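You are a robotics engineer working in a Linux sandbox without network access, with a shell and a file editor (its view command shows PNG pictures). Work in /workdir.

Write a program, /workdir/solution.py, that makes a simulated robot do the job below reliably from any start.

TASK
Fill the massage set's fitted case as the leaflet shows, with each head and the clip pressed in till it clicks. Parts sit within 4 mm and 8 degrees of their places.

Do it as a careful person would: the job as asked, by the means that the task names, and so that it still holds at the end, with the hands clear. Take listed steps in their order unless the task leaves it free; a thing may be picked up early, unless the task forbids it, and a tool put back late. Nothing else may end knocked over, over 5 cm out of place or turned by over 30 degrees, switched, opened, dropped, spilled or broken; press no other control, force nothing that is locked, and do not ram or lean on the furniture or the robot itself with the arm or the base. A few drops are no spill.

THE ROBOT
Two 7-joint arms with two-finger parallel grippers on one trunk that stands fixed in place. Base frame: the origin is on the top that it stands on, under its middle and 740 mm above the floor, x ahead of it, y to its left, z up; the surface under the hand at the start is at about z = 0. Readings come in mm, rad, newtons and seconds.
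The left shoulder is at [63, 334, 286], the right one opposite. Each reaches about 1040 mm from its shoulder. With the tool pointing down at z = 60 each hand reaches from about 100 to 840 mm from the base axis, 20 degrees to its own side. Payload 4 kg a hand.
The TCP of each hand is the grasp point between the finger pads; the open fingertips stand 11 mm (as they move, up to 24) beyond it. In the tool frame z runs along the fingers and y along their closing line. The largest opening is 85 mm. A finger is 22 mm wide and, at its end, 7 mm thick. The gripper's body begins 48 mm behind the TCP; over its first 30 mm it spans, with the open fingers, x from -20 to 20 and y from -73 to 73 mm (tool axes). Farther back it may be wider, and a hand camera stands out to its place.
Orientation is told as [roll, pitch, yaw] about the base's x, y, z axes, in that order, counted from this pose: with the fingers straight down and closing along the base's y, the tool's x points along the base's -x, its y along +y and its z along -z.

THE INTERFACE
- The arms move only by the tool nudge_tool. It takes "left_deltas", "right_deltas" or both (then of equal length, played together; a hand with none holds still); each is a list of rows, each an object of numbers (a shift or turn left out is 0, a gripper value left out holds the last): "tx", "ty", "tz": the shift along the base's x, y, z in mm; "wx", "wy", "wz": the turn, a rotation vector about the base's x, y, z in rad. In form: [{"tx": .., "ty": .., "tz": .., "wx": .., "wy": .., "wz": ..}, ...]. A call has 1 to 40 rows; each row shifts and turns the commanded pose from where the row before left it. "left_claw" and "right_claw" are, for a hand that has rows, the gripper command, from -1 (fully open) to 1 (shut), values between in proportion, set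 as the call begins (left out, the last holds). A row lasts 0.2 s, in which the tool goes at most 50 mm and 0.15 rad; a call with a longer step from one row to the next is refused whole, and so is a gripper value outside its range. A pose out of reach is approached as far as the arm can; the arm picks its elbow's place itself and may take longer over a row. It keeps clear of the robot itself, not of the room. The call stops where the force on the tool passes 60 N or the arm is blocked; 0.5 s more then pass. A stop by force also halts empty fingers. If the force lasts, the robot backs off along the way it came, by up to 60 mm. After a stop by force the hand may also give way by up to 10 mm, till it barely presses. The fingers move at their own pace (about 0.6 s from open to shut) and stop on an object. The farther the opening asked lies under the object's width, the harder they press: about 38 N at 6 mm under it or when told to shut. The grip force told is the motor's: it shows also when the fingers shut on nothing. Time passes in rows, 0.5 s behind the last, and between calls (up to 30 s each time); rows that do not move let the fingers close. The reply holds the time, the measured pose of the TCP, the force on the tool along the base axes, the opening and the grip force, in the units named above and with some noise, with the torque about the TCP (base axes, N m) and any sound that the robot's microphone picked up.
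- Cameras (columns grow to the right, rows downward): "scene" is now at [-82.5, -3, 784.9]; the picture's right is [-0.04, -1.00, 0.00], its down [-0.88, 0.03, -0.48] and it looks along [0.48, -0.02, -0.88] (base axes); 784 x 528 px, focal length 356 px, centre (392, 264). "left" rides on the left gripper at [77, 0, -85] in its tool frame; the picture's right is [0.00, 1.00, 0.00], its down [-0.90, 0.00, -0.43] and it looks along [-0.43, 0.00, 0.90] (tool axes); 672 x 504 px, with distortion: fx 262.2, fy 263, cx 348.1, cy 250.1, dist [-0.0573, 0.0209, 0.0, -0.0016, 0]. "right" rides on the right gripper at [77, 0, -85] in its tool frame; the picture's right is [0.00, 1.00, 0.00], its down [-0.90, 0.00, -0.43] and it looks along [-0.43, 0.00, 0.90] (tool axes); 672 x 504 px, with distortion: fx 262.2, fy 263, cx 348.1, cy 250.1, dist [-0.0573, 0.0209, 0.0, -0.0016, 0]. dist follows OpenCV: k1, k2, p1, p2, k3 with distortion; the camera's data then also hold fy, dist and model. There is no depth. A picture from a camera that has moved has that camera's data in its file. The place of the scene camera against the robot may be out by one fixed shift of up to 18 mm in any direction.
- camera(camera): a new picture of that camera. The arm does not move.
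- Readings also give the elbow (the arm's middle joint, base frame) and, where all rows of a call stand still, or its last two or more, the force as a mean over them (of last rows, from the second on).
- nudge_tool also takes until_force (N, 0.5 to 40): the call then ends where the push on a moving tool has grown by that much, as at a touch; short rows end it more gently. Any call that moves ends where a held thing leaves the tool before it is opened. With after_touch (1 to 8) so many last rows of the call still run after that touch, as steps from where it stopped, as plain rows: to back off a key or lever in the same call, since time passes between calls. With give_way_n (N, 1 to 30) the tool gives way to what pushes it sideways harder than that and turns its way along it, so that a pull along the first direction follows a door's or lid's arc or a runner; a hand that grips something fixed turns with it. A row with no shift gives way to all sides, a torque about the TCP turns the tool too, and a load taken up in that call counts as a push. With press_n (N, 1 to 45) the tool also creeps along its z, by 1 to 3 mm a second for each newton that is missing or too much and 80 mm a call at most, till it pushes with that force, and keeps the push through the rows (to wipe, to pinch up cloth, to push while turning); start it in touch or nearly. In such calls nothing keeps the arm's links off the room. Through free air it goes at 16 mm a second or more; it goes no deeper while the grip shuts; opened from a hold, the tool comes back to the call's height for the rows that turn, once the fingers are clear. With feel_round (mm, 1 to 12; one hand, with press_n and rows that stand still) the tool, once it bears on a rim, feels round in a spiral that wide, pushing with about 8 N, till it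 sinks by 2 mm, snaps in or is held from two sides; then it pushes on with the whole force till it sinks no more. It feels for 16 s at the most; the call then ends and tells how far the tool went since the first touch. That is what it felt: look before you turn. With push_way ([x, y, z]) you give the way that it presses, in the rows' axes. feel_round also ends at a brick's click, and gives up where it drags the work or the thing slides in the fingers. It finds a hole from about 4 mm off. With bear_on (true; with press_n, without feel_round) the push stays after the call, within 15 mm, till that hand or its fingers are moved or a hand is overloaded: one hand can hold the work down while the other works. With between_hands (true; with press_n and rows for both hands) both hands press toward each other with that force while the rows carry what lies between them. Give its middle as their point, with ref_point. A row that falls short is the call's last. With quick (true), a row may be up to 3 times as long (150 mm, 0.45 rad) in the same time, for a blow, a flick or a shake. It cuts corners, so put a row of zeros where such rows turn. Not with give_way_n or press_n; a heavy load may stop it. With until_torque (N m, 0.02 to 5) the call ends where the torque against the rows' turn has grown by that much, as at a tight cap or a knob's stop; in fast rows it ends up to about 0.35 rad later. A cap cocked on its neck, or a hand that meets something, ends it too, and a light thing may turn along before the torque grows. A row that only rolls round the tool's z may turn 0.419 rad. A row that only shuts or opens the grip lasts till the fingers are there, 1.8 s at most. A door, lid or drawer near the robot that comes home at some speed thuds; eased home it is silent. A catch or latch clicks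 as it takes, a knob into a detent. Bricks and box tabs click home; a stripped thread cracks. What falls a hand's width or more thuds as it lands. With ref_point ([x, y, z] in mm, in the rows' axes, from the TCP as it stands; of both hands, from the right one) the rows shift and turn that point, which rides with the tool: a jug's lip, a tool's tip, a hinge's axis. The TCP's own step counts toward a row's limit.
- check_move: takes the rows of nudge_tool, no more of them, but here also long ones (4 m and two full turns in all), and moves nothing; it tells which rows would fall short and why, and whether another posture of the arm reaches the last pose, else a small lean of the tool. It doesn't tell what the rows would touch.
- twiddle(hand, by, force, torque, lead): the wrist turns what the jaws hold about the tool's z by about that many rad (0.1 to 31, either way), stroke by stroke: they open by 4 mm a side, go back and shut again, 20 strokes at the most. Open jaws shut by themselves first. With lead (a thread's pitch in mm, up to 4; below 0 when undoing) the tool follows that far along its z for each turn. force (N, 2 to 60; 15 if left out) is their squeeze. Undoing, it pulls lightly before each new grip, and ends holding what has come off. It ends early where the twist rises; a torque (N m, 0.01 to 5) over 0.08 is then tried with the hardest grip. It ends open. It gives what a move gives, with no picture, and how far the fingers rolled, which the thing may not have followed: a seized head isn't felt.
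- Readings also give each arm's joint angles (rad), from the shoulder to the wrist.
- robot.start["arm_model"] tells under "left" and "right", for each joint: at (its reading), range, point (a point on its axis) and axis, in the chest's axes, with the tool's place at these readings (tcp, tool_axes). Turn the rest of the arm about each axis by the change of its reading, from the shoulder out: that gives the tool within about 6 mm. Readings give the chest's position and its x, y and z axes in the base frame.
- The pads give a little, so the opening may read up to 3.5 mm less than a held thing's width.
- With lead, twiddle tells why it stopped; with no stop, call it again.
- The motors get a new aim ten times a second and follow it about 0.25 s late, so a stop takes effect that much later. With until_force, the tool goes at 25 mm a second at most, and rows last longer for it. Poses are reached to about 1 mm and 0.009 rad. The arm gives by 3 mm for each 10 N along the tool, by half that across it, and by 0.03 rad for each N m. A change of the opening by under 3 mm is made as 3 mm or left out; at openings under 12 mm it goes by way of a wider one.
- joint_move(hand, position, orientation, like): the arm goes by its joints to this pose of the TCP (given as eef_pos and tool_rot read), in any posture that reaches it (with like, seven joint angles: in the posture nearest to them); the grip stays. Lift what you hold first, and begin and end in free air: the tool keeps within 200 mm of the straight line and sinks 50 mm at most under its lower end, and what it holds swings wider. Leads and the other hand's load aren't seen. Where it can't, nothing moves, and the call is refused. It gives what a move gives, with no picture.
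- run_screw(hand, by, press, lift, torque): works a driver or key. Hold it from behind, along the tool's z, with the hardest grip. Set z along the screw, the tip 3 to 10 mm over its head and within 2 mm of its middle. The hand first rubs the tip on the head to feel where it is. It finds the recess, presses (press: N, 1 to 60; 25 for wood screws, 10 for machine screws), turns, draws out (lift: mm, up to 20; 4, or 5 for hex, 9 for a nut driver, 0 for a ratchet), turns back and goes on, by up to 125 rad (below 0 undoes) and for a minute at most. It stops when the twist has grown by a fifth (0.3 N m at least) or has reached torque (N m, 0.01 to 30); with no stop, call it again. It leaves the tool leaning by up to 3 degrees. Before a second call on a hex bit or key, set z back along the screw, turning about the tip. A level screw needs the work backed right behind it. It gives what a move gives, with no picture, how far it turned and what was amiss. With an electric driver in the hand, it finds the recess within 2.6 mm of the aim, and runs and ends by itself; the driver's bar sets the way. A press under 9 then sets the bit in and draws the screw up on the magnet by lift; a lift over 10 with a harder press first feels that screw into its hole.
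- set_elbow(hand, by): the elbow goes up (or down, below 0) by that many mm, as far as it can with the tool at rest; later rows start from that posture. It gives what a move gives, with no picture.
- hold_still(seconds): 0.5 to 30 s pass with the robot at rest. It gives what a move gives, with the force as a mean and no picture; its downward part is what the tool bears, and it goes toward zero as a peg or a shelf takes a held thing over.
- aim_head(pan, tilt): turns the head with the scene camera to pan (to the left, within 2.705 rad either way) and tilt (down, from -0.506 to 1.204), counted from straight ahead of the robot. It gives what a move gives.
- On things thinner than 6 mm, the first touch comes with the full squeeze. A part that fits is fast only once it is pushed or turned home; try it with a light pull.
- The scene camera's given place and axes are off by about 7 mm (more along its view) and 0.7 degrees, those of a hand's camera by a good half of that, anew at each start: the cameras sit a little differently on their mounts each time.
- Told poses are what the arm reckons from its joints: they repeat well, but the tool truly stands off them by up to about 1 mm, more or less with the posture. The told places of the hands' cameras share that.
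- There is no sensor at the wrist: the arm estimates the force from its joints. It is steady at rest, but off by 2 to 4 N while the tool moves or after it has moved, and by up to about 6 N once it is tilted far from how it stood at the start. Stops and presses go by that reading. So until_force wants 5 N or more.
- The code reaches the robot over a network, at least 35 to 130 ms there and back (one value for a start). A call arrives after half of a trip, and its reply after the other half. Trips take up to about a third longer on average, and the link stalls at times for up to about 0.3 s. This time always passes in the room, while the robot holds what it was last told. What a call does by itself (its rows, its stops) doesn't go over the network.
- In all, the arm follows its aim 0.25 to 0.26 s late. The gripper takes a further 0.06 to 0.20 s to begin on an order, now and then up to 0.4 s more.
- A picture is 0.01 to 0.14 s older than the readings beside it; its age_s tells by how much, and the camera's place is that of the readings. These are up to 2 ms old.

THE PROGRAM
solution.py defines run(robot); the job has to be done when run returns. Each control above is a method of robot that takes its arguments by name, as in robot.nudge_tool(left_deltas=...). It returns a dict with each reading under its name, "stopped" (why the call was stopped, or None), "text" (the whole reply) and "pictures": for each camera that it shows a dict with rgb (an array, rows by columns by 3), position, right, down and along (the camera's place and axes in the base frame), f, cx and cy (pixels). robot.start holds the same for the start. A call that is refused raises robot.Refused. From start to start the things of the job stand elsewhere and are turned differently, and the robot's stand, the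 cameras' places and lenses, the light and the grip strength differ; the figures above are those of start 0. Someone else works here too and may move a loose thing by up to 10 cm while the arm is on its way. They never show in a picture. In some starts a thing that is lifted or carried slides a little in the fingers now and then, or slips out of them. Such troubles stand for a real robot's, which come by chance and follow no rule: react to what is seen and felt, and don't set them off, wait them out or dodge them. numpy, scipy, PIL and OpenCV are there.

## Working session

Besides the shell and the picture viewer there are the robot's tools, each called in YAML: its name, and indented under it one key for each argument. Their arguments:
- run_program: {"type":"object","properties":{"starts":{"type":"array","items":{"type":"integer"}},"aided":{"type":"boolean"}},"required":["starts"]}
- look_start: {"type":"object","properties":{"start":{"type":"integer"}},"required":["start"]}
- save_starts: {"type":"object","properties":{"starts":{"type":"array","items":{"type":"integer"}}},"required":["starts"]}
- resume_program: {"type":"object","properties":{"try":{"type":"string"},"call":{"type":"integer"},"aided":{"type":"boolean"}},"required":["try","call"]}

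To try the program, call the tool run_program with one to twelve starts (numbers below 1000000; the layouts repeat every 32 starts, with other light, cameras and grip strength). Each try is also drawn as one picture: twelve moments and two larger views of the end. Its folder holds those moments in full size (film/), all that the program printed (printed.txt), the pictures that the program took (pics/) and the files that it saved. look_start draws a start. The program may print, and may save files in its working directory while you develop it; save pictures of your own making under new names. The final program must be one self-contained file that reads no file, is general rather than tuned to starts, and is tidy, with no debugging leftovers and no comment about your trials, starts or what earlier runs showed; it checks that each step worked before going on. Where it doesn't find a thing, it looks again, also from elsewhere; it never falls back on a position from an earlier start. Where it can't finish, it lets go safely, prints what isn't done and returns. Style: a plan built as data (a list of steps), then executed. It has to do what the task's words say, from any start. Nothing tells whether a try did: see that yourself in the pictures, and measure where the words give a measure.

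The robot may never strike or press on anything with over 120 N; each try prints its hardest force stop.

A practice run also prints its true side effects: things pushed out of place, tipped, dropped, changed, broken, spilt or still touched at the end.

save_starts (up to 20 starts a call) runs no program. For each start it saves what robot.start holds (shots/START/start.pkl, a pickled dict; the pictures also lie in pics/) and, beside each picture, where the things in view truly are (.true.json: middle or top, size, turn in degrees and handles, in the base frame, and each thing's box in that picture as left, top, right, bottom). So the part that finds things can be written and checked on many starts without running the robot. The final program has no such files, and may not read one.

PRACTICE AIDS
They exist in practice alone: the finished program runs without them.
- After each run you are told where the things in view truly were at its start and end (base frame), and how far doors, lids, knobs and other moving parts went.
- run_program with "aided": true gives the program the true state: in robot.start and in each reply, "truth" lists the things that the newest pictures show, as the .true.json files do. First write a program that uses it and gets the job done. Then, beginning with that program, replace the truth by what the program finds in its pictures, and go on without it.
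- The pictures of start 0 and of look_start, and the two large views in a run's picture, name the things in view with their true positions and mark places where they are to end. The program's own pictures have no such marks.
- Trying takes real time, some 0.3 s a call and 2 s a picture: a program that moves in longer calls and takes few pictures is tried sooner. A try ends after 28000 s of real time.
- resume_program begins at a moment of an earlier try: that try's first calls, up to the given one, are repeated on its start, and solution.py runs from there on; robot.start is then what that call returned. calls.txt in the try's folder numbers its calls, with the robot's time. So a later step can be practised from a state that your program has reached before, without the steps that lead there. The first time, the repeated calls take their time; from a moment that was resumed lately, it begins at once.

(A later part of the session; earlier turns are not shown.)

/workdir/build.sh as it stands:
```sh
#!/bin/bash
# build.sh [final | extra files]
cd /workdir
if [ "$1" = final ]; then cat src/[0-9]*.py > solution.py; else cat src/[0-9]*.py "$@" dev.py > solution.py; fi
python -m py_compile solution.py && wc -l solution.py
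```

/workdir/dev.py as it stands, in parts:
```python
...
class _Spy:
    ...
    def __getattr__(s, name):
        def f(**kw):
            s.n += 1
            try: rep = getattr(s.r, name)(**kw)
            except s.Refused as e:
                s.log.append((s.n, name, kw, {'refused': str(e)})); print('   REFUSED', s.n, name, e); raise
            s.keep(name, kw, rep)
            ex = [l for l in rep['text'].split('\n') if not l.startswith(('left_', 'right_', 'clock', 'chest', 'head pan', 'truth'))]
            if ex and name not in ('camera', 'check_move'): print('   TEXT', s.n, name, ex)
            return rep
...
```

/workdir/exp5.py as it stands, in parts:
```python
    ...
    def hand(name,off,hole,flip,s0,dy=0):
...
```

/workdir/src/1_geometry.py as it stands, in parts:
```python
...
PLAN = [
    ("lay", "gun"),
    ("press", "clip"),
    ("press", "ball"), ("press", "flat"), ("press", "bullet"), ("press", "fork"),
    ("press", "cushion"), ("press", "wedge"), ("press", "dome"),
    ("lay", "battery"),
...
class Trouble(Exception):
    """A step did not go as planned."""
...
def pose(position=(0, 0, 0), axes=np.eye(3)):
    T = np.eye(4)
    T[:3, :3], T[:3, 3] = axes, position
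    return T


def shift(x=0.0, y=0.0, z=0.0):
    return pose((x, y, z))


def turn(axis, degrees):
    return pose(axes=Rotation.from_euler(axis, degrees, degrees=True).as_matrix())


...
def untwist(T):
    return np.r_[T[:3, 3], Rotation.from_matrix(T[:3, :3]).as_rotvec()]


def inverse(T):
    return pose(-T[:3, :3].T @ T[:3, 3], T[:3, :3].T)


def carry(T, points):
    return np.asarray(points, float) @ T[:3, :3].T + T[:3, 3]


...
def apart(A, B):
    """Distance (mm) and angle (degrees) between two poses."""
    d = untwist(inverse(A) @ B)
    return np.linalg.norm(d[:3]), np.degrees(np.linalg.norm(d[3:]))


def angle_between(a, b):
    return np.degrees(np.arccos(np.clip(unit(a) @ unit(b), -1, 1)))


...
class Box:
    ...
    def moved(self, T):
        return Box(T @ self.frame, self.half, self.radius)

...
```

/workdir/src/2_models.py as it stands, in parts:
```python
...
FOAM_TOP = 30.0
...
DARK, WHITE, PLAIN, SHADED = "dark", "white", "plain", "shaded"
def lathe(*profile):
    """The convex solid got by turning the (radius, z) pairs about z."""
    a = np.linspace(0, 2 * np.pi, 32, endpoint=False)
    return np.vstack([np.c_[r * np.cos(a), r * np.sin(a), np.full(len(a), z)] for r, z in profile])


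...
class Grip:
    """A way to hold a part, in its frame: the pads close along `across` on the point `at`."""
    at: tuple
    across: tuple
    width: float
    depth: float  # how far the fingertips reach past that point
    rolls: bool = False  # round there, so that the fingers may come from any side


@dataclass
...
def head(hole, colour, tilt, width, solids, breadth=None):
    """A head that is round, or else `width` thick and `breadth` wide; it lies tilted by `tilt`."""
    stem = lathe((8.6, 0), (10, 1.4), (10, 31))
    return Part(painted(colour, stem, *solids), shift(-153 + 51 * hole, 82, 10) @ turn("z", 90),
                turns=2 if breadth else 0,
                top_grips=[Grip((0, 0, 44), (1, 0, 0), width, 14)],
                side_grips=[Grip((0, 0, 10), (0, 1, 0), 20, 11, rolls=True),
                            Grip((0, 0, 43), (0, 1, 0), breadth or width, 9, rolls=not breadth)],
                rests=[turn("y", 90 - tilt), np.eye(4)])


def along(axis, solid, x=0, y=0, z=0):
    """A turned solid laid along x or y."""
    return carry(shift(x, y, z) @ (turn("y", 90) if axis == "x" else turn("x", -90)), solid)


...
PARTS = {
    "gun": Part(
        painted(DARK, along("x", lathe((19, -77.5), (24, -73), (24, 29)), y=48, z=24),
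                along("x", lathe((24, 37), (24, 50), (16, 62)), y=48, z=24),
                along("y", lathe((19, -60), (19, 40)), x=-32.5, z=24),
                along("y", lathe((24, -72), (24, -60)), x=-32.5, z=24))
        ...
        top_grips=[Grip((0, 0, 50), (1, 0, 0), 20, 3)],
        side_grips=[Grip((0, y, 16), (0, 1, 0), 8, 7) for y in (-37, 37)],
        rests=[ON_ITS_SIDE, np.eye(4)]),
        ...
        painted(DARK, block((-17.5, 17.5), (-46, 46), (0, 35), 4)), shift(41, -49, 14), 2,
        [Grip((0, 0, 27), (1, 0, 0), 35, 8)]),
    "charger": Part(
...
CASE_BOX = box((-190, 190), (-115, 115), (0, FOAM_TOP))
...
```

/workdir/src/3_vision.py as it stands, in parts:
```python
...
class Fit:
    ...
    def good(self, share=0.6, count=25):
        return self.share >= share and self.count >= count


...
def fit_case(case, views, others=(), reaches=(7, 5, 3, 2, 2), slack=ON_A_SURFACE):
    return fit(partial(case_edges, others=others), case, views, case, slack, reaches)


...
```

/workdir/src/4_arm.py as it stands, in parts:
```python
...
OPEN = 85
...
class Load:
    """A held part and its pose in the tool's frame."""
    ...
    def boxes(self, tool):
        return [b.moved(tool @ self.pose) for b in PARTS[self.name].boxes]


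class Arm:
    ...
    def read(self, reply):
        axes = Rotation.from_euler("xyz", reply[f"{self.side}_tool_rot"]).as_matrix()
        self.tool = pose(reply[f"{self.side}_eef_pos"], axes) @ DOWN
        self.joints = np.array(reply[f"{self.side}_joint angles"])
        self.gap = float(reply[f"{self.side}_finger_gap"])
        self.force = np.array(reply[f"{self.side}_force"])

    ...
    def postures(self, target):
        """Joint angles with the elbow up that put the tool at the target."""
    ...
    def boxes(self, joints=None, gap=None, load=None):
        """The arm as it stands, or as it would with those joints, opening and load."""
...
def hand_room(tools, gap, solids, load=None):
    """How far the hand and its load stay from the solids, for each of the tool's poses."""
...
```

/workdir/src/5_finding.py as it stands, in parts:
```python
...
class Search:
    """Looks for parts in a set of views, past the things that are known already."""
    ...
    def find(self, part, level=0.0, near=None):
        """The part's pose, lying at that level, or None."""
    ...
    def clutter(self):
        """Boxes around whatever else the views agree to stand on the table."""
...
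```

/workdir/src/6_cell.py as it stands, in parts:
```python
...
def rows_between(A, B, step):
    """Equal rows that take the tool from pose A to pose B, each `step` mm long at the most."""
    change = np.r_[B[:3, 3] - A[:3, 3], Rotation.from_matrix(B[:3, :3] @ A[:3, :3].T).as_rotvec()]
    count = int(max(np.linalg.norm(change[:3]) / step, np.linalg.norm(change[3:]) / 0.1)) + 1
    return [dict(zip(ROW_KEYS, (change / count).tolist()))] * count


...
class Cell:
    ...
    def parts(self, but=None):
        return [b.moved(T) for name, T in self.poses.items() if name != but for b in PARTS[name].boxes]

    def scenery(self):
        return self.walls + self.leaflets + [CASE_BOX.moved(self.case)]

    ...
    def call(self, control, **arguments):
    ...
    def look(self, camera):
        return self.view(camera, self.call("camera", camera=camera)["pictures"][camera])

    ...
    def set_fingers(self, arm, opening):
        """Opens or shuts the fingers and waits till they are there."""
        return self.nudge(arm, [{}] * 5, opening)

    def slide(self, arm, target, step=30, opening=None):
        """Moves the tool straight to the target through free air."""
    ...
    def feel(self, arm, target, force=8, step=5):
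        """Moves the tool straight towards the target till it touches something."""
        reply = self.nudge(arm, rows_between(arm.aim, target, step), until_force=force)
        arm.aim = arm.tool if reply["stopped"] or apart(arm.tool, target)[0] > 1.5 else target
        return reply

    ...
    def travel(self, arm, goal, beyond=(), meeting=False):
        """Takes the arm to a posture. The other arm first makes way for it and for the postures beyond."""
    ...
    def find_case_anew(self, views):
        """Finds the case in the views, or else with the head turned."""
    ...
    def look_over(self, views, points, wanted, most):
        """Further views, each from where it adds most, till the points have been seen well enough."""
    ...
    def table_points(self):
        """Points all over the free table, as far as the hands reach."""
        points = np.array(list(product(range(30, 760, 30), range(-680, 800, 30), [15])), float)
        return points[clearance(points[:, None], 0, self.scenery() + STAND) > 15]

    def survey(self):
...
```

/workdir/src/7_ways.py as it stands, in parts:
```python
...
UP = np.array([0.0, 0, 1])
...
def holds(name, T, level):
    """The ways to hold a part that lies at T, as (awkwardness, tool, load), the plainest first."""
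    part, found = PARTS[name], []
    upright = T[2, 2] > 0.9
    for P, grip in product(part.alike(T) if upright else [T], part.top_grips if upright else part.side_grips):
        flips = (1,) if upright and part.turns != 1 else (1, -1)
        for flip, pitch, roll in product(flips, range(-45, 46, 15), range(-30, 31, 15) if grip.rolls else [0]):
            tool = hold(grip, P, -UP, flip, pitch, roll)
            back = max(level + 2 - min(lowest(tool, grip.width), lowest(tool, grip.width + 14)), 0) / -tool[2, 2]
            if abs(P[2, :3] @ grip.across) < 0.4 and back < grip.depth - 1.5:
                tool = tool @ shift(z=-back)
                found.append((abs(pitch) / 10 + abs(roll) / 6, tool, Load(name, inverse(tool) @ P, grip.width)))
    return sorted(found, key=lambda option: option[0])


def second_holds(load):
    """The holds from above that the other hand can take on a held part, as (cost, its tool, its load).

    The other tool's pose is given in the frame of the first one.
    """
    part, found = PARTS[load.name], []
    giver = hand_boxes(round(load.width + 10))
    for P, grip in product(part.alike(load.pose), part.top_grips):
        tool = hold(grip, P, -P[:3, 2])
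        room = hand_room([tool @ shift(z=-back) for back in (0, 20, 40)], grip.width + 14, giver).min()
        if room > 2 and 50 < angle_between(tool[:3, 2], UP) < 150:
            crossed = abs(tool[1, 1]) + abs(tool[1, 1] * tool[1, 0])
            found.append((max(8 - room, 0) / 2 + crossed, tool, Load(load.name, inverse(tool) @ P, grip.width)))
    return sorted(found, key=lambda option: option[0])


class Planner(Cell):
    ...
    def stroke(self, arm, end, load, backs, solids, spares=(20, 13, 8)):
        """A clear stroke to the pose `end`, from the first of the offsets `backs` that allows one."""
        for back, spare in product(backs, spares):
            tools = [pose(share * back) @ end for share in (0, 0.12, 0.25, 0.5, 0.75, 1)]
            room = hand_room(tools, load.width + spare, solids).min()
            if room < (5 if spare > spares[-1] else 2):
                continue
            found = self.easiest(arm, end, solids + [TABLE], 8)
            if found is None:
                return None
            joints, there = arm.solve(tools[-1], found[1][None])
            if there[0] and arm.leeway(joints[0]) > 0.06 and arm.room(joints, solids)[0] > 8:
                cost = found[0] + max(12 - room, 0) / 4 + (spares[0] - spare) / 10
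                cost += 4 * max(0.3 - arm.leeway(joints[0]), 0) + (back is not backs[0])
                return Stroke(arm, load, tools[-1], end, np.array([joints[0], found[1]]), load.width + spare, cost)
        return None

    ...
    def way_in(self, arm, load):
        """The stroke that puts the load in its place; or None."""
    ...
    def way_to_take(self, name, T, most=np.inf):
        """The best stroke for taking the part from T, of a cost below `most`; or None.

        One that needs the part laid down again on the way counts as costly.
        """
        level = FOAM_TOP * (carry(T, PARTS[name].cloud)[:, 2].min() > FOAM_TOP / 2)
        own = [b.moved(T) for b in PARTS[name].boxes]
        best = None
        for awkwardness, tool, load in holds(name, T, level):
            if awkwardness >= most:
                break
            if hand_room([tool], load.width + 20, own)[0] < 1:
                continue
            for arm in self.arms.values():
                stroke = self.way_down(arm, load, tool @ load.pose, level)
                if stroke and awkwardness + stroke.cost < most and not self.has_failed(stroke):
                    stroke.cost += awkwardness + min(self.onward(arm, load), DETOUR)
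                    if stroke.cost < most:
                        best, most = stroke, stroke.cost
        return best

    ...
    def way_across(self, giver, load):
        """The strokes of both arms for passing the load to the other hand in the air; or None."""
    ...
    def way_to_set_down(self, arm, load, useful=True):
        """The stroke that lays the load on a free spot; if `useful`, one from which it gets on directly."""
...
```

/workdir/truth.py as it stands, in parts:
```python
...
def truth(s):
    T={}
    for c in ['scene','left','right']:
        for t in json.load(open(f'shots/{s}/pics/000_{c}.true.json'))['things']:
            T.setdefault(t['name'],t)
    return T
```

```bash
cd /workdir && python - <<'E'
s=open('src/2_models.py').read()
s=s.replace('''    stem = lathe((8.6, 0), (10, 1.4), (10, 31))
''','''    stem = lathe((8.6, 0), (10, 1.4), (10, 31))
    length = max(solid[:, 2].max() for solid in solids)
''')
s=s.replace('''Grip((0, 0, 43), (0, 1, 0), breadth or width, 9, rolls=not breadth)],''','''Grip((0, 0, 43), (0, 1, 0), breadth or width, 9, rolls=not breadth, cost=5),
                            Grip((0, 0, length / 2), (0, 0, 1), length, 9, cost=6)],''')
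s=s.replace('''    rolls: bool = False  # round there, so that the fingers may come from any side
''','''    rolls: bool = False  # round there, so that the fingers may come from any side
    cost: float = 0  # for a grip that is only second best
''')
s=s.replace("side_grips=[Grip((0, y, 16), (0, 1, 0), 8, 7) for y in (-37, 37)],","side_grips=[Grip((0, -37, 16), (0, 1, 0), 8, 7), Grip((0, 37, 16), (0, 1, 0), 8, 7),\n                    Grip((0, 0, 49.5), (0, 0, 1), 9, 7, cost=1)],")
s=s.replace("[Grip((0, 0, 27), (1, 0, 0), 35, 8)]),","[Grip((0, y, 27), (1, 0, 0), 35, 8, cost=abs(y) / 6) for y in (0, -20, 20)]),")
open('src/2_models.py','w').write(s)
s=open('src/7_ways.py').read()
s=s.replace('''                found.append((abs(pitch) / 10 + abs(roll) / 6, tool, Load(name, inverse(tool) @ P, grip.width)))''','''                awkwardness = grip.cost + abs(pitch) / 10 + abs(roll) / 6
                found.append((awkwardness, tool, Load(name, inverse(tool) @ P, grip.width)))''')
s=s.replace("crossed = abs(tool[1, 1]) + abs(tool[1, 1] * tool[1, 0])","crossed = grip.cost + 2 * abs(tool[1, 1])")
s=s.replace("        for back, spare in product(backs, spares):\n","        spares = [spare for spare in spares if load.width + spare <= OPEN]\n        for back, spare in product(backs, spares):\n")
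s=s.replace("hand_room([tool], load.width + 20, own)[0] < 1","hand_room([tool], min(load.width + 20, OPEN), own)[0] < 1")
open('src/7_ways.py','w').write(s)
E
python t_plan.py 8 | tr '|' '\n' | grep -A1 fork
cat > src/8_job.py <<'E'
# ---------------------------------------------------------------------------- the job

IN_THE_HAND = np.array([1.5, 1.5, 0.8, 2, 3, 2])  # how far a held part may be off, in the tool's axes
SLIPPED = np.array([8, 2, 8, 3, 25, 4])
SEEN_CLOSE = np.array([5, 5, 0.7, 0.15, 0.15, 2])  # how far the case may be off, as one camera sees it
PRESS_FORCE = 38


class Job(Planner):
    def __init__(self, robot):
        super().__init__(robot)
        self.done = []

    # ------------------------------------------------------------------------ seeing

    def take_stock(self):
        views = self.survey()
        search = Search(views, self.scenery())
        for name in sorted(PARTS, key=lambda name: -PARTS[name].size):
            found = search.find(PARTS[name])
            if found is not None:
                self.poses[name] = found
                if DARK in PARTS[name].colours:
                    search = Search(views, self.scenery() + self.parts())
        self.clutter = Search(views, self.scenery() + self.parts()).clutter()

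    def refit(self, name, view):
        """The part's pose if the view shows it about where it is thought to lie; or None."""
        found = fit_part(PARTS[name], self.poses[name], [view], self.parts(but=name), reaches=(9, 7, 5, 3, 2, 2))
        return found.pose if found.good() else None

    def find_again(self, name, views):
        """Looks for a part that isn't where it was: in the views, then from elsewhere."""
        part, last = PARTS[name], self.poses.pop(name, None)
        near = None if last is None else carry(last, part.middle)
        views = views + [self.look("scene")]
        for reach in (None, 130, 2000, 2000):
            if reach and (near is not None or reach > 1000):
                points = self.table_points()
                if reach < 1000:
                    points = points[np.linalg.norm(points - near, axis=1) < reach]
                views += self.look_over(views[-1:], points, wanted=2, most=2 if reach < 1000 else 5)
                views.append(self.look("scene"))
            known = self.walls + self.leaflets + self.parts()
            for level, others in ((0, known + [CASE_BOX.moved(self.case)]), (FOAM_TOP, known)):
                found = Search(views, others).find(part, level, near if (reach or 0) < 1000 else None)
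                if found is not None:
                    self.poses[name] = found
                    return
        raise Trouble(f"the {name} is not in sight")

    def case_in(self, view, arm):
        """The case's pose as this view shows it. If it has been moved, all in it has moved along."""
        others = self.parts() + (arm.load.boxes(arm.tool) if arm.load else [])
        found = fit_case(self.case, [view], others, slack=SEEN_CLOSE)
        if found.good(0.6, 30) and apart(found.pose, self.case)[0] < 4:
            return found.pose
        before, self.case = self.case, self.find_case_anew([self.look("scene"), view])[0]
        for name in self.done:
            self.poses[name] = self.case @ inverse(before) @ self.poses[name]
        raise Trouble("the case is not where it was")

    def check_load(self, arm, views=()):
        """Makes sure that the load is still held, and measures in the views how it sits in the hand."""
        load, part = arm.load, PARTS[arm.load.name]
        if arm.gap < load.width / 2:
            self.poses[load.name], arm.load = arm.tool @ load.pose, None
            self.lost = load.name
            raise Trouble(f"the {load.name} slipped out of the fingers")
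        if not views:
            return
        T, frame = arm.tool @ load.pose, arm.tool @ shift(z=10)
        found = fit_part(part, T, views, slack=IN_THE_HAND, frame=frame)
        if not found.good(0.75):
            for pitch, z in product((0, -15, 15, -30, 30), (0, 6)):
                guess = frame @ shift(z=z) @ turn("y", pitch) @ inverse(frame) @ T
                other = fit_part(part, guess, views, reaches=(14, 10, 7, 5, 3, 2, 2), slack=SLIPPED, frame=frame)
                found = other if other.share > found.share + 0.08 else found
        if not found.good(0.45):
            raise Trouble(f"the {load.name} can't be made out in the hand")
        load.pose = inverse(arm.tool) @ found.pose

    # ------------------------------------------------------------------------ handling

    def go_to_start(self, stroke):
        if not stroke.arm.load and abs(stroke.arm.gap - stroke.opening) > 3:
            self.set_fingers(stroke.arm, stroke.opening)
        self.travel(stroke.arm, stroke.postures[0], stroke.postures[1:])

    def check_reach(self, stroke, target):
        rows = rows_between(stroke.arm.aim, target, 25)
        if "fall short" in self.call("check_move", **{f"{stroke.arm.side}_deltas": rows})["text"]:
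            self.failed.append((stroke.arm.side, stroke.end))
            raise Trouble(f"the {stroke.arm.side} hand can't reach the {stroke.load.name} that way")

    def grip(self, arm, load):
        self.set_fingers(arm, 0)
        if not load.width - 5 < arm.gap < load.width + 3:
            gap = arm.gap
            self.set_fingers(arm, min(load.width + 20, OPEN))
            raise Trouble(f"the fingers shut to {gap:.0f} mm on the {load.name}")
        arm.load = copy.copy(load)

    def let_go(self, arm, opening):
        self.set_fingers(arm, opening)
        self.poses[arm.load.name], arm.load = arm.tool @ arm.load.pose, None

    def pick(self, name):
        stroke = self.way_to_take(name, self.poses[name])
        if stroke is None:
            raise Trouble(f"neither hand can get at the {name}")
        arm, planned, offset = stroke.arm, self.poses[name], inverse(self.poses[name]) @ stroke.end
        self.go_to_start(stroke)
        view = self.look(arm.side)
        seen = self.refit(name, view)
        if seen is None:
            return self.find_again(name, [view])
        self.poses[name] = seen
        if np.greater(apart(seen @ offset, stroke.end), (5, 6)).any():
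            return
        end = shift(z=stroke.end[2, 3] - (seen @ offset)[2, 3]) @ seen @ offset
        self.check_reach(stroke, end)
        self.way_out[arm.side] = stroke.start
        self.feel(arm, end)
        view = self.look(arm.side)
        seen = self.refit(name, view)
        if seen is None or apart(seen @ offset, end)[0] > 4:
            self.withdraw(arm)
            return self.find_again(name, [self.look(arm.side)])
        if apart(arm.tool, end)[0] > 3:
            self.failed.append((arm.side, stroke.end))
            raise Trouble(f"the {arm.side} hand met something on its way to the {name}")
        self.grip(arm, stroke.load)
        arm.load.pose = inverse(arm.tool) @ seen @ inverse(planned) @ stroke.end @ stroke.load.pose
        del self.poses[name]
        self.withdraw(arm)
        self.check_load(arm)

    def withdraw(self, arm):
        """Takes the hand back to the free pose from which it went in."""
        start = self.way_out.pop(arm.side, None)
        if start is not None:
            way = start[:3, 3] - arm.tool[:3, 3]
            self.slide(arm, pose(way / 4) @ arm.aim, step=8)
            self.slide(arm, pose(way * 3 / 4) @ arm.aim)

    def hand_over(self, giving, taking):
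        giver, taker, name = giving.arm, taking.arm, giving.load.name
        offset = inverse(giving.end @ giver.load.pose) @ taking.end
        if abs(taker.gap - taking.opening) > 3:
            self.set_fingers(taker, taking.opening)
        self.travel(giver, giving.postures[1])
        self.check_load(giver)
        self.travel(taker, taking.postures[0], meeting=True)
        self.check_load(giver, [self.look(taker.side), self.look(giver.side)])
        end = giver.tool @ giver.load.pose @ offset
        if np.greater(apart(end, taking.end), (8, 8)).any():
            return
        self.check_reach(taking, end)
        self.way_out[taker.side] = end @ shift(z=-60)
        self.slide(taker, end @ shift(z=-40))
        self.feel(taker, end)
        if apart(taker.tool, end)[0] > 3:
            self.failed.append((taker.side, taking.end))
            raise Trouble(f"the {taker.side} hand met something on its way to the {name}")
        self.check_load(giver)
        self.grip(taker, taking.load)
        del self.way_out[taker.side]
        self.let_go(giver, giving.opening)
        del self.poses[name]
        self.slide(giver, giver.aim @ shift(z=-55), step=15)
        self.check_load(taker, [self.look(taker.side), self.look(giver.side)])

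    def set_down(self, stroke):
        arm = stroke.arm
        self.go_to_start(stroke)
        self.check_load(arm, [self.look(arm.side)])
        end = stroke.end @ stroke.load.pose @ inverse(arm.load.pose)
        self.check_reach(stroke, end)
        self.way_out[arm.side] = stroke.start
        self.feel(arm, shift(z=-5) @ end, force=6)
        self.let_go(arm, stroke.opening)
        self.withdraw(arm)

    def put_in(self, action, stroke):
        arm, name = stroke.arm, stroke.load.name
        place = inverse(self.case) @ stroke.end @ stroke.load.pose
        above = shift(z=FOAM_TOP + 4 - place[2, 3])
        self.go_to_start(stroke)
        self.way_out[arm.side] = stroke.start
        for k in range(5):
            view = self.look(arm.side)
            self.check_load(arm, [view])
            end = self.case_in(view, arm) @ place @ inverse(arm.load.pose)
            distance, angle = apart(above @ end @ arm.load.pose, arm.tool @ arm.load.pose)
            if np.greater(apart(end, stroke.end), (8, 8)).any():
                return self.withdraw(arm)
            if k == 0:
                self.check_reach(stroke, end)
                self.slide(arm, shift(z=stroke.start[2, 3] - end[2, 3] - 10) @ end)
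                self.feel(arm, above @ end)
            elif distance > 0.4 or angle > 0.4:
                self.slide(arm, above @ end @ inverse(arm.tool) @ arm.aim)
            if k and distance < 1 and angle < 0.7:
                break
        self.feel(arm, shift(z=-12) @ inverse(above) @ arm.aim, force=10)
        if action == "press":
            self.feel(arm, shift(z=-35) @ arm.aim, force=PRESS_FORCE - 10, step=2)
        self.let_go(arm, stroke.opening)
        self.withdraw(arm)
        self.poses[name] = self.case @ place
        self.look(arm.side)
        self.done.append(name)

    # ------------------------------------------------------------------------ the steps

    def advance(self, action, name):
        """Takes the part one move nearer to its place."""
        arm = next((arm for arm in self.arms.values() if arm.load), None)
        if arm is None and (name not in self.poses or self.lost == name):
            self.lost = None
            self.find_again(name, [])
        elif arm is None:
            self.pick(name)
        elif stroke := self.way_in(arm, arm.load):
            self.put_in(action, stroke)
        elif strokes := self.way_across(arm, arm.load):
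            self.hand_over(*strokes)
        elif stroke := self.way_to_set_down(arm, arm.load):
            self.set_down(stroke)
        else:
            raise Trouble(f"there is no way on for the {name}")

    def carry_out(self, action, name):
        for _ in range(12):
            try:
                self.advance(action, name)
            except Trouble as trouble:
                print(f"{name}: {trouble}")
                for arm in self.arms.values():
                    self.withdraw(arm)
            if name in self.done:
                return
        raise Trouble(f"the {name} did not go in")


def run(robot):
    job = Job(robot)
    job.way_out, job.lost = {}, None
    job.take_stock()
    for action, name in PLAN:
        job.carry_out(action, name)
E
cat >> dev.py <<'E'
_KEY = dict(gun='display massage gun', battery='battery pack', charger='charger', bottle='oil bottle', clip='holding clip')
def _tru(n): return SPY.truth.get(_KEY.get(n, n + ' head'))
def _say(*a): print(f'[{SPY.n} {SPY.clock:.0f}s]', *a)
def _wrap(cls, name, before=None, after=None):
    f = getattr(cls, name)
    def g(self, *a, **k):
        b = before(self, *a, **k) if before else None
        r = f(self, *a, **k)
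        if after: after(self, r, b, *a, **k)
        return r
    setattr(cls, name, g)
def _err(n, T):
    t = _tru(n); return None if not t else (carry(T, PARTS[n].middle) - t['centre']).round(1)
def _tw(T): return untwist(T) * [1, 1, 1, 57.3, 57.3, 57.3]
def _lean(T): return round(angle_between(T[:3, 2], -UP))
if 'Job' in globals():
    _wrap(Job, 'take_stock', after=lambda s, r, b: _say('stock', {n: (None if n not in s.poses or _err(n, s.poses[n]) is None else round(float(np.linalg.norm(_err(n, s.poses[n]))))) for n in PARTS}, 'clutter', len(s.clutter)))
    _wrap(Job, 'carry_out', before=lambda s, a, n: _say('=====', n))
    _wrap(Job, 'go_to_start', before=lambda s, k: _say('stroke', k.arm.side, k.load.name, 'at', k.end[:3, 3].round(), 'lean', _lean(k.end), 'w', k.load.width, 'cost', round(k.cost, 1)))
    _wrap(Job, 'hand_over', before=lambda s, g, t: _say('handover', g.end[:3, 3].round(), _tw(inverse(g.end) @ t.end).round()))
    _wrap(Job, 'find_again', before=lambda s, n, v: _say('FIND AGAIN', n), after=lambda s, r, b, n, v: _say(' found', _err(n, s.poses[n])))
    _wrap(Job, 'park', before=lambda s, a, k: _say('park', a.side))
    _wrap(Job, 'feel', after=lambda s, r, b, a, T, **k: _say(' feel', a.side, 'miss', a.tool[:3, 3] - T[:3, 3], 'F', a.force, 'gap', a.gap, r['stopped'], a.load and ('bottom', (a.tool @ a.load.pose)[2, 3].round(1))))
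    _wrap(Job, 'check_load', before=lambda s, a, v=(): a.load.pose, after=lambda s, r, b, a, v=(): v and _say(' load', len(v), _tw(shift(z=-10) @ a.load.pose @ inverse(b) @ shift(z=10)), 'err', _err(a.load.name, a.tool @ a.load.pose), 'gap', a.gap))
    _wrap(Job, 'case_in', after=lambda s, r, b, v, a: _say(' case', _tw(inverse(s.case) @ r)))
    _wrap(Job, 'put_in', after=lambda s, r, b, a, k: _say(' put err', _err(k.load.name, s.case @ PARTS[k.load.name].place), _tru(k.load.name) and _tru(k.load.name)['tilt']))
    _fit_part = fit_part
    def fit_part(part, T, views, *a, **k):
        r = _fit_part(part, T, views, *a, **k)
        if 'reaches' in k or 'frame' in k: _say('  fit', round(r.share, 2), r.count, np.round(apart(T, r.pose), 1))
        return r
E
./build.sh
```

```text
 fork l15(22)>[311. -89.]r15(4)x 
 cushion l0(2)x 
1730 solution.py
```

run_program:
  starts: [1]
  aided: true

```text
start 1: the program ran to its end; ended at 328 s after 192 calls; force stops 0; side effects: mg ball is still touched; picture: runs/011_start1/film.png
truly, at the start (base frame, mm): fitted case middle [370.0, 70.0, 15.0], turned -90.0 degrees; display massage gun middle [566.0, 426.0, 24.0], turned 125.0 degrees; battery pack middle [347.0, 408.0, 18.0], turned 177.0 degrees; charger middle [195.0, -405.0, 32.0], turned -170.0 degrees; oil bottle middle [587.0, -310.0, 38.0], turned -146.0 degrees; ball head middle [427.0, -271.0, 16.0], turned -74.0 degrees; flat head middle [286.0, -222.0, 15.0], turned -42.0 degrees; bullet head middle [463.0, -180.0, 12.0], turned -36.0 degrees; fork head middle [323.0, -397.0, 10.0], turned -124.0 degrees; cushion head middle [500.0, -352.0, 18.0], turned -54.0 degrees; wedge head middle [98.0, -146.0, 11.0], turned 48.0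 degrees; dome head middle [156.0, -4.0, 14.0], turned -116.0 degrees; holding clip middle [115.0, 160.0, 10.0], turned -109.0 degrees; leaflet middle [649.0, 18.0, 133.0], turned -90.0 degrees; bulb cage middle [365.0, -475.0, 38.0], turned -90.0 degrees; bulb cage middle [365.0, -565.0, 38.0], turned -90.0 degrees
truly, at the end (base frame, mm): fitted case middle [370.0, 70.0, 15.0], turned -90.0 degrees; display massage gun middle [341.0, 149.0, 36.0], turned -90.0 degrees; battery pack middle [347.0, 408.0, 18.0], turned 177.0 degrees; charger middle [195.0, -405.0, 32.0], turned -170.0 degrees; ball head middle [451.0, 223.0, 136.0], turned -90.0 degrees; flat head middle [286.0, -222.0, 15.0], turned -42.0 degrees; bullet head middle [463.0, -180.0, 12.0], turned -36.0 degrees; fork head middle [323.0, -397.0, 10.0], turned -124.0 degrees; cushion head middle [500.0, -352.0, 18.0], turned -54.0 degrees; wedge head middle [98.0, -146.0, 11.0], turned 48.0 degrees; dome head middle [156.0, -4.0, 14.0], turned -116.0 degrees; holding clip middle [325.0, 182.0, 39.0], turned 90.0 degrees; leaflet middle [649.0, 18.0, 133.0], turned -90.0 degrees; bulb cage middle [365.0, -475.0, 38.0], turned -90.0 degrees
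 9
[178 314s] stroke left ball at [452. 223.  61.] lean 2 w 38 cost 0.2
[180 316s]   fit 0.84 122 [1.  1.1]
[180 316s]  load 1 [ 0.16  0.05  0.04 -0.26  1.07  0.04] err [-0.7 -0.3  2. ] gap 37.5
[180 316s]  case [ 0.05 -0.36  0.21  0.    0.    0.06]
   TEXT 182 nudge_tool ["left joints allow a turn about the tool's z of: [4.538, -3.84]"]
   TEXT 183 nudge_tool ["left joints allow a turn about the tool's z of: [4.363, -3.84]"]
[183 320s]  feel left miss [-0.31 -0.21 -0.22] F [ 1.1 -0.8  1.3] gap 37.5 None ('bottom', np.float64(34.0))
[184 320s]   fit 0.91 139 [3.3 4. ]
[184 320s]  load 1 [ 0.39  0.13  0.11  0.35  4.   -0.19] err [ 0.3 -0.2  1.9] gap 37.5
[184 320s]  case [ 0.26 -0.47  0.24  0.05 -0.06  0.12]
   TEXT 185 nudge_tool ["left joints allow a turn about the tool's z of: [4.363, -3.84]"]
[186 321s]   fit 0.84 136 [3.6 4.6]
[186 321s]  load 1 [ 0.32  0.11  0.06 -1.23  4.43  0.09] err [ 1.6 -0.5  1.4] gap 37.5
[186 321s]  case [ 0.39 -0.34  0.24  0.05 -0.04  0.14]
   TEXT 187 nudge_tool ["left joints allow a turn about the tool's z of: [4.363, -3.84]"]
   TEXT 188 nudge_tool ["left joints allow a turn about the tool's z of: [4.538, -4.014]"]
[188 324s]  put err [  1.2   1.1 -93. ] 4
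[188 324s] stroke left ball at [452. 223.  61.] lean 8 w 38 cost 0.1
[190 325s]   fit 0.69 110 [1.1 1.2]
[190 325s]   fit 0.67 108 [2.1 2.9]
[190 325s]   fit 0.67 108 [6.5 2.9]
[190 325s]   fit 0.81 122 [3.9 6.5]
[190 325s]   fit 0.83 121 [7.  6.4]
[190 325s]   fit 0.68 108 [ 9.1 12.9]
[190 325s]   fit 0.83 120 [17.9 23.7]
[190 325s]   fit 0.71 94 [2.5 6.5]
[190 325s]   fit 0.51 78 [66.  77.4]
[190 325s]   fit 0.68 110 [19.7 27.9]
[190 325s]   fit 0.66 108 [18.4 28. ]
[190 325s]  load 1 [-0.77 -0.07 -0.39  0.83 -8.65 -0.81] err [-0.4  0.6  2.3] gap 37.5
[190 325s]  case [-0.14  0.06  0.17  0.04  0.03  0.07]
   TEXT 191 nudge_tool ["left joints allow a turn about the tool's z of: [4.363, -3.84]"]
   TEXT 192 nudge_tool ["left joints allow a turn about the tool's z of: [4.363, -3.84]"]
[192 327s]  put err [  1.2   0.1 -93. ] 9
Traceback (most recent call last):
  File "solution.py", line 1695, in run
    try: _run(SPY)
         ~~~~^^^^^
  File "solution.py", line 1666, in run
    job.carry_out(action, name)
    ~~~~~~~~~~~~~^^^^^^^^^^^^^^
  File "solution.py", line 1707, in g
    r = f(self, *a, **k)
  File "solution.py", line 1658, in carry_out
    raise Trouble(f"the {name} did not go in")
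<run_path>.Trouble: the ball did not go in

calls 192 clock 327.4 real 168 cpu 58
```

```bash
cd /workdir && grep -v "joints allow" runs/011_start1/printed.txt | head -150 | cut -c1-260
```

```text
[8 22s] park left
[13 33s] park left
[35 87s] stock {'gun': 1, 'clip': 1, 'ball': 1, 'flat': 1, 'bullet': 1, 'fork': 2, 'cushion': 0, 'wedge': 0, 'dome': 1, 'battery': 1, 'charger': 1, 'bottle': 1} clutter 25
[35 87s] ===== gun
[35 87s] stroke left gun at [581. 398.  42.] lean 0 w 38 cost 1.1
[38 121s]   fit 0.93 270 [0.3 0.1]
[40 126s]  feel left miss [-0.36  0.12 -0.45] F [0.6 1.3 2. ] gap 58.3 None None
[41 126s]   fit 0.82 229 [1.8 0.1]
[44 132s] stroke left gun at [348. 183.  55.] lean 0 w 38 cost 1.0
[46 141s]   fit 0.71 184 [1.9 0.3]
[46 141s]   fit 0.79 204 [2.8 0.7]
[46 141s]   fit 0.79 204 [6.8 0.7]
[46 141s]   fit 0.58 134 [8.5 4.8]
[46 141s]   fit 0.66 170 [10.4 15.6]
[46 141s]   fit 0.37 101 [ 5.6 10.8]
[46 141s]   fit 0.49 150 [1.9 4.2]
[46 141s]   fit 0.26 59 [2. 4.]
[46 141s]   fit 0.19 41 [5.3 3.2]
[46 141s]   fit 0.28 76 [5.5 9.2]
[46 141s]   fit 0.2 49 [2.  1.8]
[46 141s]  load 1 [ 1.32 -1.15  0.15 -0.1   0.24 -0.16] err [-0.9  0.1  0.6] gap 38.1
[46 141s]  case [-0.18  0.3  -0.1   0.03  0.01  0.06]
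[49 147s]  feel left miss [-0.28  0.51 -0.64] F [-1.  -0.7 -1.5] gap 38.1 None ('bottom', np.float64(33.2))
[50 147s]   fit 0.58 148 [0.6 0.4]
[50 147s]   fit 0.51 131 [2.2 1. ]
[50 147s]   fit 0.62 157 [7.8 1.8]
[50 147s]   fit 0.46 116 [ 7.2 10.3]
[50 147s]   fit 0.5 134 [ 9.3 15.5]
[50 147s]   fit 0.35 95 [2.2 6. ]
[50 147s]   fit 0.3 92 [1.7 4.2]
[50 147s]   fit 0.15 33 [1.7 5.9]
[50 147s]   fit 0.14 31 [7.7 8.4]
[50 147s]   fit 0.29 70 [6.5 5.6]
[50 147s]   fit 0.17 46 [2.3 1.4]
[50 147s]  load 1 [-0.58 -0.13 -0.32 -0.29  0.23 -0.09] err [-1.3  0.6  0.7] gap 38.1
[50 147s]  case [ 0.15 -0.2   0.25  0.04  0.08  0.01]
[52 149s]   fit 0.59 151 [0.2 0.4]
[52 149s]   fit 0.58 149 [0.9 0.3]
[52 149s]   fit 0.63 162 [7.8 0.9]
[52 149s]   fit 0.46 112 [6.5 8.4]
[52 149s]   fit 0.43 113 [ 8.4 15. ]
[52 149s]   fit 0.28 80 [2.9 4. ]
[52 149s]   fit 0.31 94 [2.1 3.6]
[52 149s]   fit 0.17 34 [1.9 3.1]
[52 149s]   fit 0.15 34 [6.4 9.5]
[52 149s]   fit 0.13 32 [5.9 5.7]
[52 149s]   fit 0.13 34 [2.1 3.2]
[52 149s]  load 1 [ 0.24  0.29 -0.02  0.09 -0.34  0.14] err [-0.8  0.8  1.2] gap 38.1
[52 149s]  case [ 0.19 -0.12  0.22 -0.01  0.03  0.04]
[54 151s]   fit 0.69 178 [0.2 0.3]
[54 151s]   fit 0.59 152 [1.5 0.4]
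[54 151s]   fit 0.58 150 [6.5 0.4]
[54 151s]   fit 0.47 114 [7.3 7.5]
[54 151s]   fit 0.39 103 [ 8.  14.1]
[54 151s]   fit 0.28 77 [4.  5.5]
[54 151s]   fit 0.36 109 [2.8 6.3]
[54 151s]   fit 0.24 52 [1.8 4. ]
[54 151s]   fit 0.15 34 [6.3 5.1]
[54 151s]   fit 0.1 28 [6.  6.8]
[54 151s]   fit 0.12 33 [2.1 2.6]
[54 151s]  load 1 [ 0.09 -0.04 -0.05  0.28 -0.16  0.07] err [-1.4  0.2  0.7] gap 38.1
[54 151s]  case [0.02 0.11 0.05 0.04 0.06 0.  ]
[56 152s]   fit 0.56 143 [0.4 0.5]
[56 152s]   fit 0.59 150 [2.6 0.9]
[56 152s]   fit 0.64 169 [7.2 2.2]
[56 152s]   fit 0.43 103 [7.3 8.9]
[56 152s]   fit 0.4 105 [ 8.4 15.4]
[56 152s]   fit 0.29 78 [3.1 5. ]
[56 152s]   fit 0.36 108 [1.7 3.9]
[56 152s]   fit 0.16 35 [1.4 4.6]
[56 152s]   fit 0.16 35 [6.5 7.7]
[56 152s]   fit 0.28 66 [7.1 5. ]
[56 152s]   fit 0.19 50 [2.1 1.6]
[56 152s]  load 1 [ 1.81  1.03 -1.94  1.83  1.04  0.56] err [ 1.1 -0.8  0.8] gap 38.1
[56 152s]  case [ 0.32 -0.04  0.23  0.    0.05  0.03]
[58 156s]  feel left miss [-0.69 -0.16 12.17] F [ 1.8 -0.4 -2.9] gap 38.1 stopped in row 6 (left hand): the force on the tool changed by as much as was asked; the commanded pose now lies on the row's line, as far along as the tool got ('bottom', np.float64(14.
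[63 162s]  put err [1.1 0.9 2. ] 0
[63 162s] ===== clip
[63 162s] stroke right clip at [113. 121.  27.] lean 0 w 8 cost 3.8
[66 170s]   fit 0.71 184 [2.3 0.1]
[68 175s]  feel right miss [-0.43 -0.42 -0.49] F [1.9 0.5 0.7] gap 27.5 None None
[69 175s]   fit 0.89 304 [0.7 0.1]
[72 180s] handover [392. -19. 164.] [ 54.  38.  16. -70. -69.  69.]
[77 193s]   fit 0.9 460 [3.1 1.9]
[77 193s]  load 2 [ 2.05 -2.33 -0.56  0.16 -1.85  0.35] err [-1.2 -1.  -0.3] gap 8.1
[80 196s]  feel left miss [ 0.19 -0.14 -0.05] F [-0.7 -0.4  2.5] gap 34.0 None None
[85 202s]   fit 0.88 390 [1.4 1.6]
[85 202s]  load 2 [-0.41  0.66 -0.9   1.62  0.09 -0.23] err [-1.5 -0.1 -0. ] gap 20.0
[85 202s] stroke left clip at [326. 182.  84.] lean 2 w 20 cost 3.2
[87 206s]   fit 0.97 166 [0.5 1.2]
[87 206s]  load 1 [ 0.74 -0.31  0.1  -0.28 -1.21 -0.07] err [-0.7  0.5  0.4] gap 20.0
[87 206s]  case [-0.53  0.02  0.07 -0.04  0.06  0.01]
[90 211s]  feel left miss [ 0.33 -0.64 -0.27] F [-0.6 -1.3  1.5] gap 20.0 None ('bottom', np.float64(33.9))
[91 211s]   fit 1.0 172 [0.7 0.4]
[91 211s]  load 1 [-0.86  0.56 -0.25  0.11  0.39 -0.03] err [-0.1  0.6  0.2] gap 20.0
[91 211s]  case [-0.64 -0.5   0.38 -0.04  0.02 -0.04]
[93 214s]  feel left miss [ 0.11 -0.45 11.06] F [-0.3  0.5  2.8] gap 20.0 stopped in row 7 (left hand): the force on the tool changed by as much as was asked; the commanded pose now lies on the row's line, as far along as the tool got ('bottom', np.float64(13.
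[94 216s]  feel left miss [-0.4 -0.4 33.4] F [-0.4  0.7  1.9] gap 20.0 stopped in row 8 (left hand): the force on the tool changed by as much as was asked; the commanded pose now lies on the row's line, as far along as the tool got ('bottom', np.float64(12.2))
[98 221s]  put err [0.1 0.3 2. ] 0
[98 221s] ===== ball
[98 221s] stroke right ball at [ 435. -297.   28.] lean 15 w 20 cost 2.1
[101 226s]   fit 1.0 107 [1.  0.1]
[103 231s]  feel right miss [-0.7  -0.98 -0.03] F [3.5 0.3 0.7] gap 40.0 None None
[104 231s]   fit 1.0 196 [0.2 0. ]
[107 236s] handover [370. -30. 155.] [ 44.   0.  19. -72. -71.  68.]
[112 247s]   fit 0.87 215 [2.2 1.4]
[112 247s]  load 2 [ 1.23 -1.89  0.18  0.31 -1.33 -0.16] err [-1.2 -0.  -0.4] gap 20.0
[115 250s]  feel left miss [ 0.45 -0.05 -0.51] F [-1.6 -0.8  2.1] gap 52.1 None None
[120 256s]   fit 0.82 196 [1.6 1. ]
[120 256s]  load 2 [-0.86  0.03 -1.09  0.65 -0.35 -0.71] err [-2.  -0.2 -0.1] gap 37.5
[120 256s] stroke left ball at [453. 223.  62.] lean 1 w 38 cost 0.4
[122 262s]   fit 0.8 121 [0.8 0.2]
[122 262s]  load 1 [ 0.6  -0.34 -0.01 -0.03  0.14  0.17] err [-1.2  0.3  0.8] gap 37.5
[122 262s]  case [-0.17 -0.21  0.03 -0.02 -0.02  0.05]
[125 266s]  feel left miss [-0.07  0.33 -0.61] F [-1.1  0.6  1.2] gap 37.5 None ('bottom', np.float64(33.4))
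[126 266s]   fit 0.9 138 [2.2 3. ]
[126 266s]  load 1 [-0.05  0.19 -0.17 -0.32  3.02  0.26] err [-0.8  0.5  0.5] gap 37.5
[126 266s]  case [ 0.18 -0.73  0.16  0.04 -0.04  0.09]
[128 267s]   fit 0.86 136 [3.3 3.7]
[128 267s]  load 1 [ 0.6   0.14  0.05  0.36  3.7  -0.17] err [-0.  -0.2  0.6] gap 37.5
[128 267s]  case [ 0.33 -0.45 -0.01  0.04 -0.03  0.1 ]
[130 268s]   fit 0.7 114 [2.7 3.3]
[130 268s]   fit 0.81 130 [5.5 6.3]
[130 268s]   fit 0.81 130 [8.9 6.3]
[130 268s]   fit 0.85 128 [5.5 7.4]
[130 268s]   fit 0.75 116 [8.7 8.5]
[130 268s]   fit 0.81 133 [5.5 9.2]
[130 268s]   fit 0.79 128 [7.3 9.5]
[130 268s]   fit 0.73 94 [24.8 27.7]
[130 268s]   fit 0.75 104 [38.9 40.4]
[130 268s]   fit 0.72 114 [18.5 26.9]
[130 268s]   fit 0.84 128 [26.5 38. ]
[130 268s]  load 1 [ 1.02 -0.16 -0.92  0.47  5.75  2.44] err [ 2.6 -0.   1.3] gap 37.5
[130 268s]  case [ 0.08 -0.14  0.21  0.04 -0.    0.09]
[132 271s]  put err [  1.2   0.1 -96. ] 7
[132 271s] stroke left ball at [453. 223.  61.] lean 12 w 38 cost 0.1
[134 272s]   fit 0.68 111 [0.4 0.7]
[134 272s]   fit 0.7 109 [4.6 5.6]
[134 272s]   fit 0.67 114 [9.7 8.2]
[134 272s]   fit 0.92 134 [0.3 2.2]
[134 272s]   fit 0.92 134 [6.  1.9]
[134 272s]   fit 0.65 113 [5.9 8.6]
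[134 272s]   fit 0.66 113 [6.7 8.9]
[134 272s]   fit 0.92 135 [10.9 16.5]
[134 272s]   fit 0.63 96 [16.5  9. ]
[134 272s]   fit 0.67 109 [21.7 30.1]
[134 272s]   fit 0.92 134 [30.4 43.4]
[134 272s]  load 1 [ -1.17   0.19  -0.21  -0.02 -13.08  -1.05] err [-0.9 -0.   2. ] gap 37.5
[134 272s]  case [-0.13  0.11 -0.11  0.06  0.04  0.04]
[136 275s]  put err [  2.2   0.1 -93. ] 13
```

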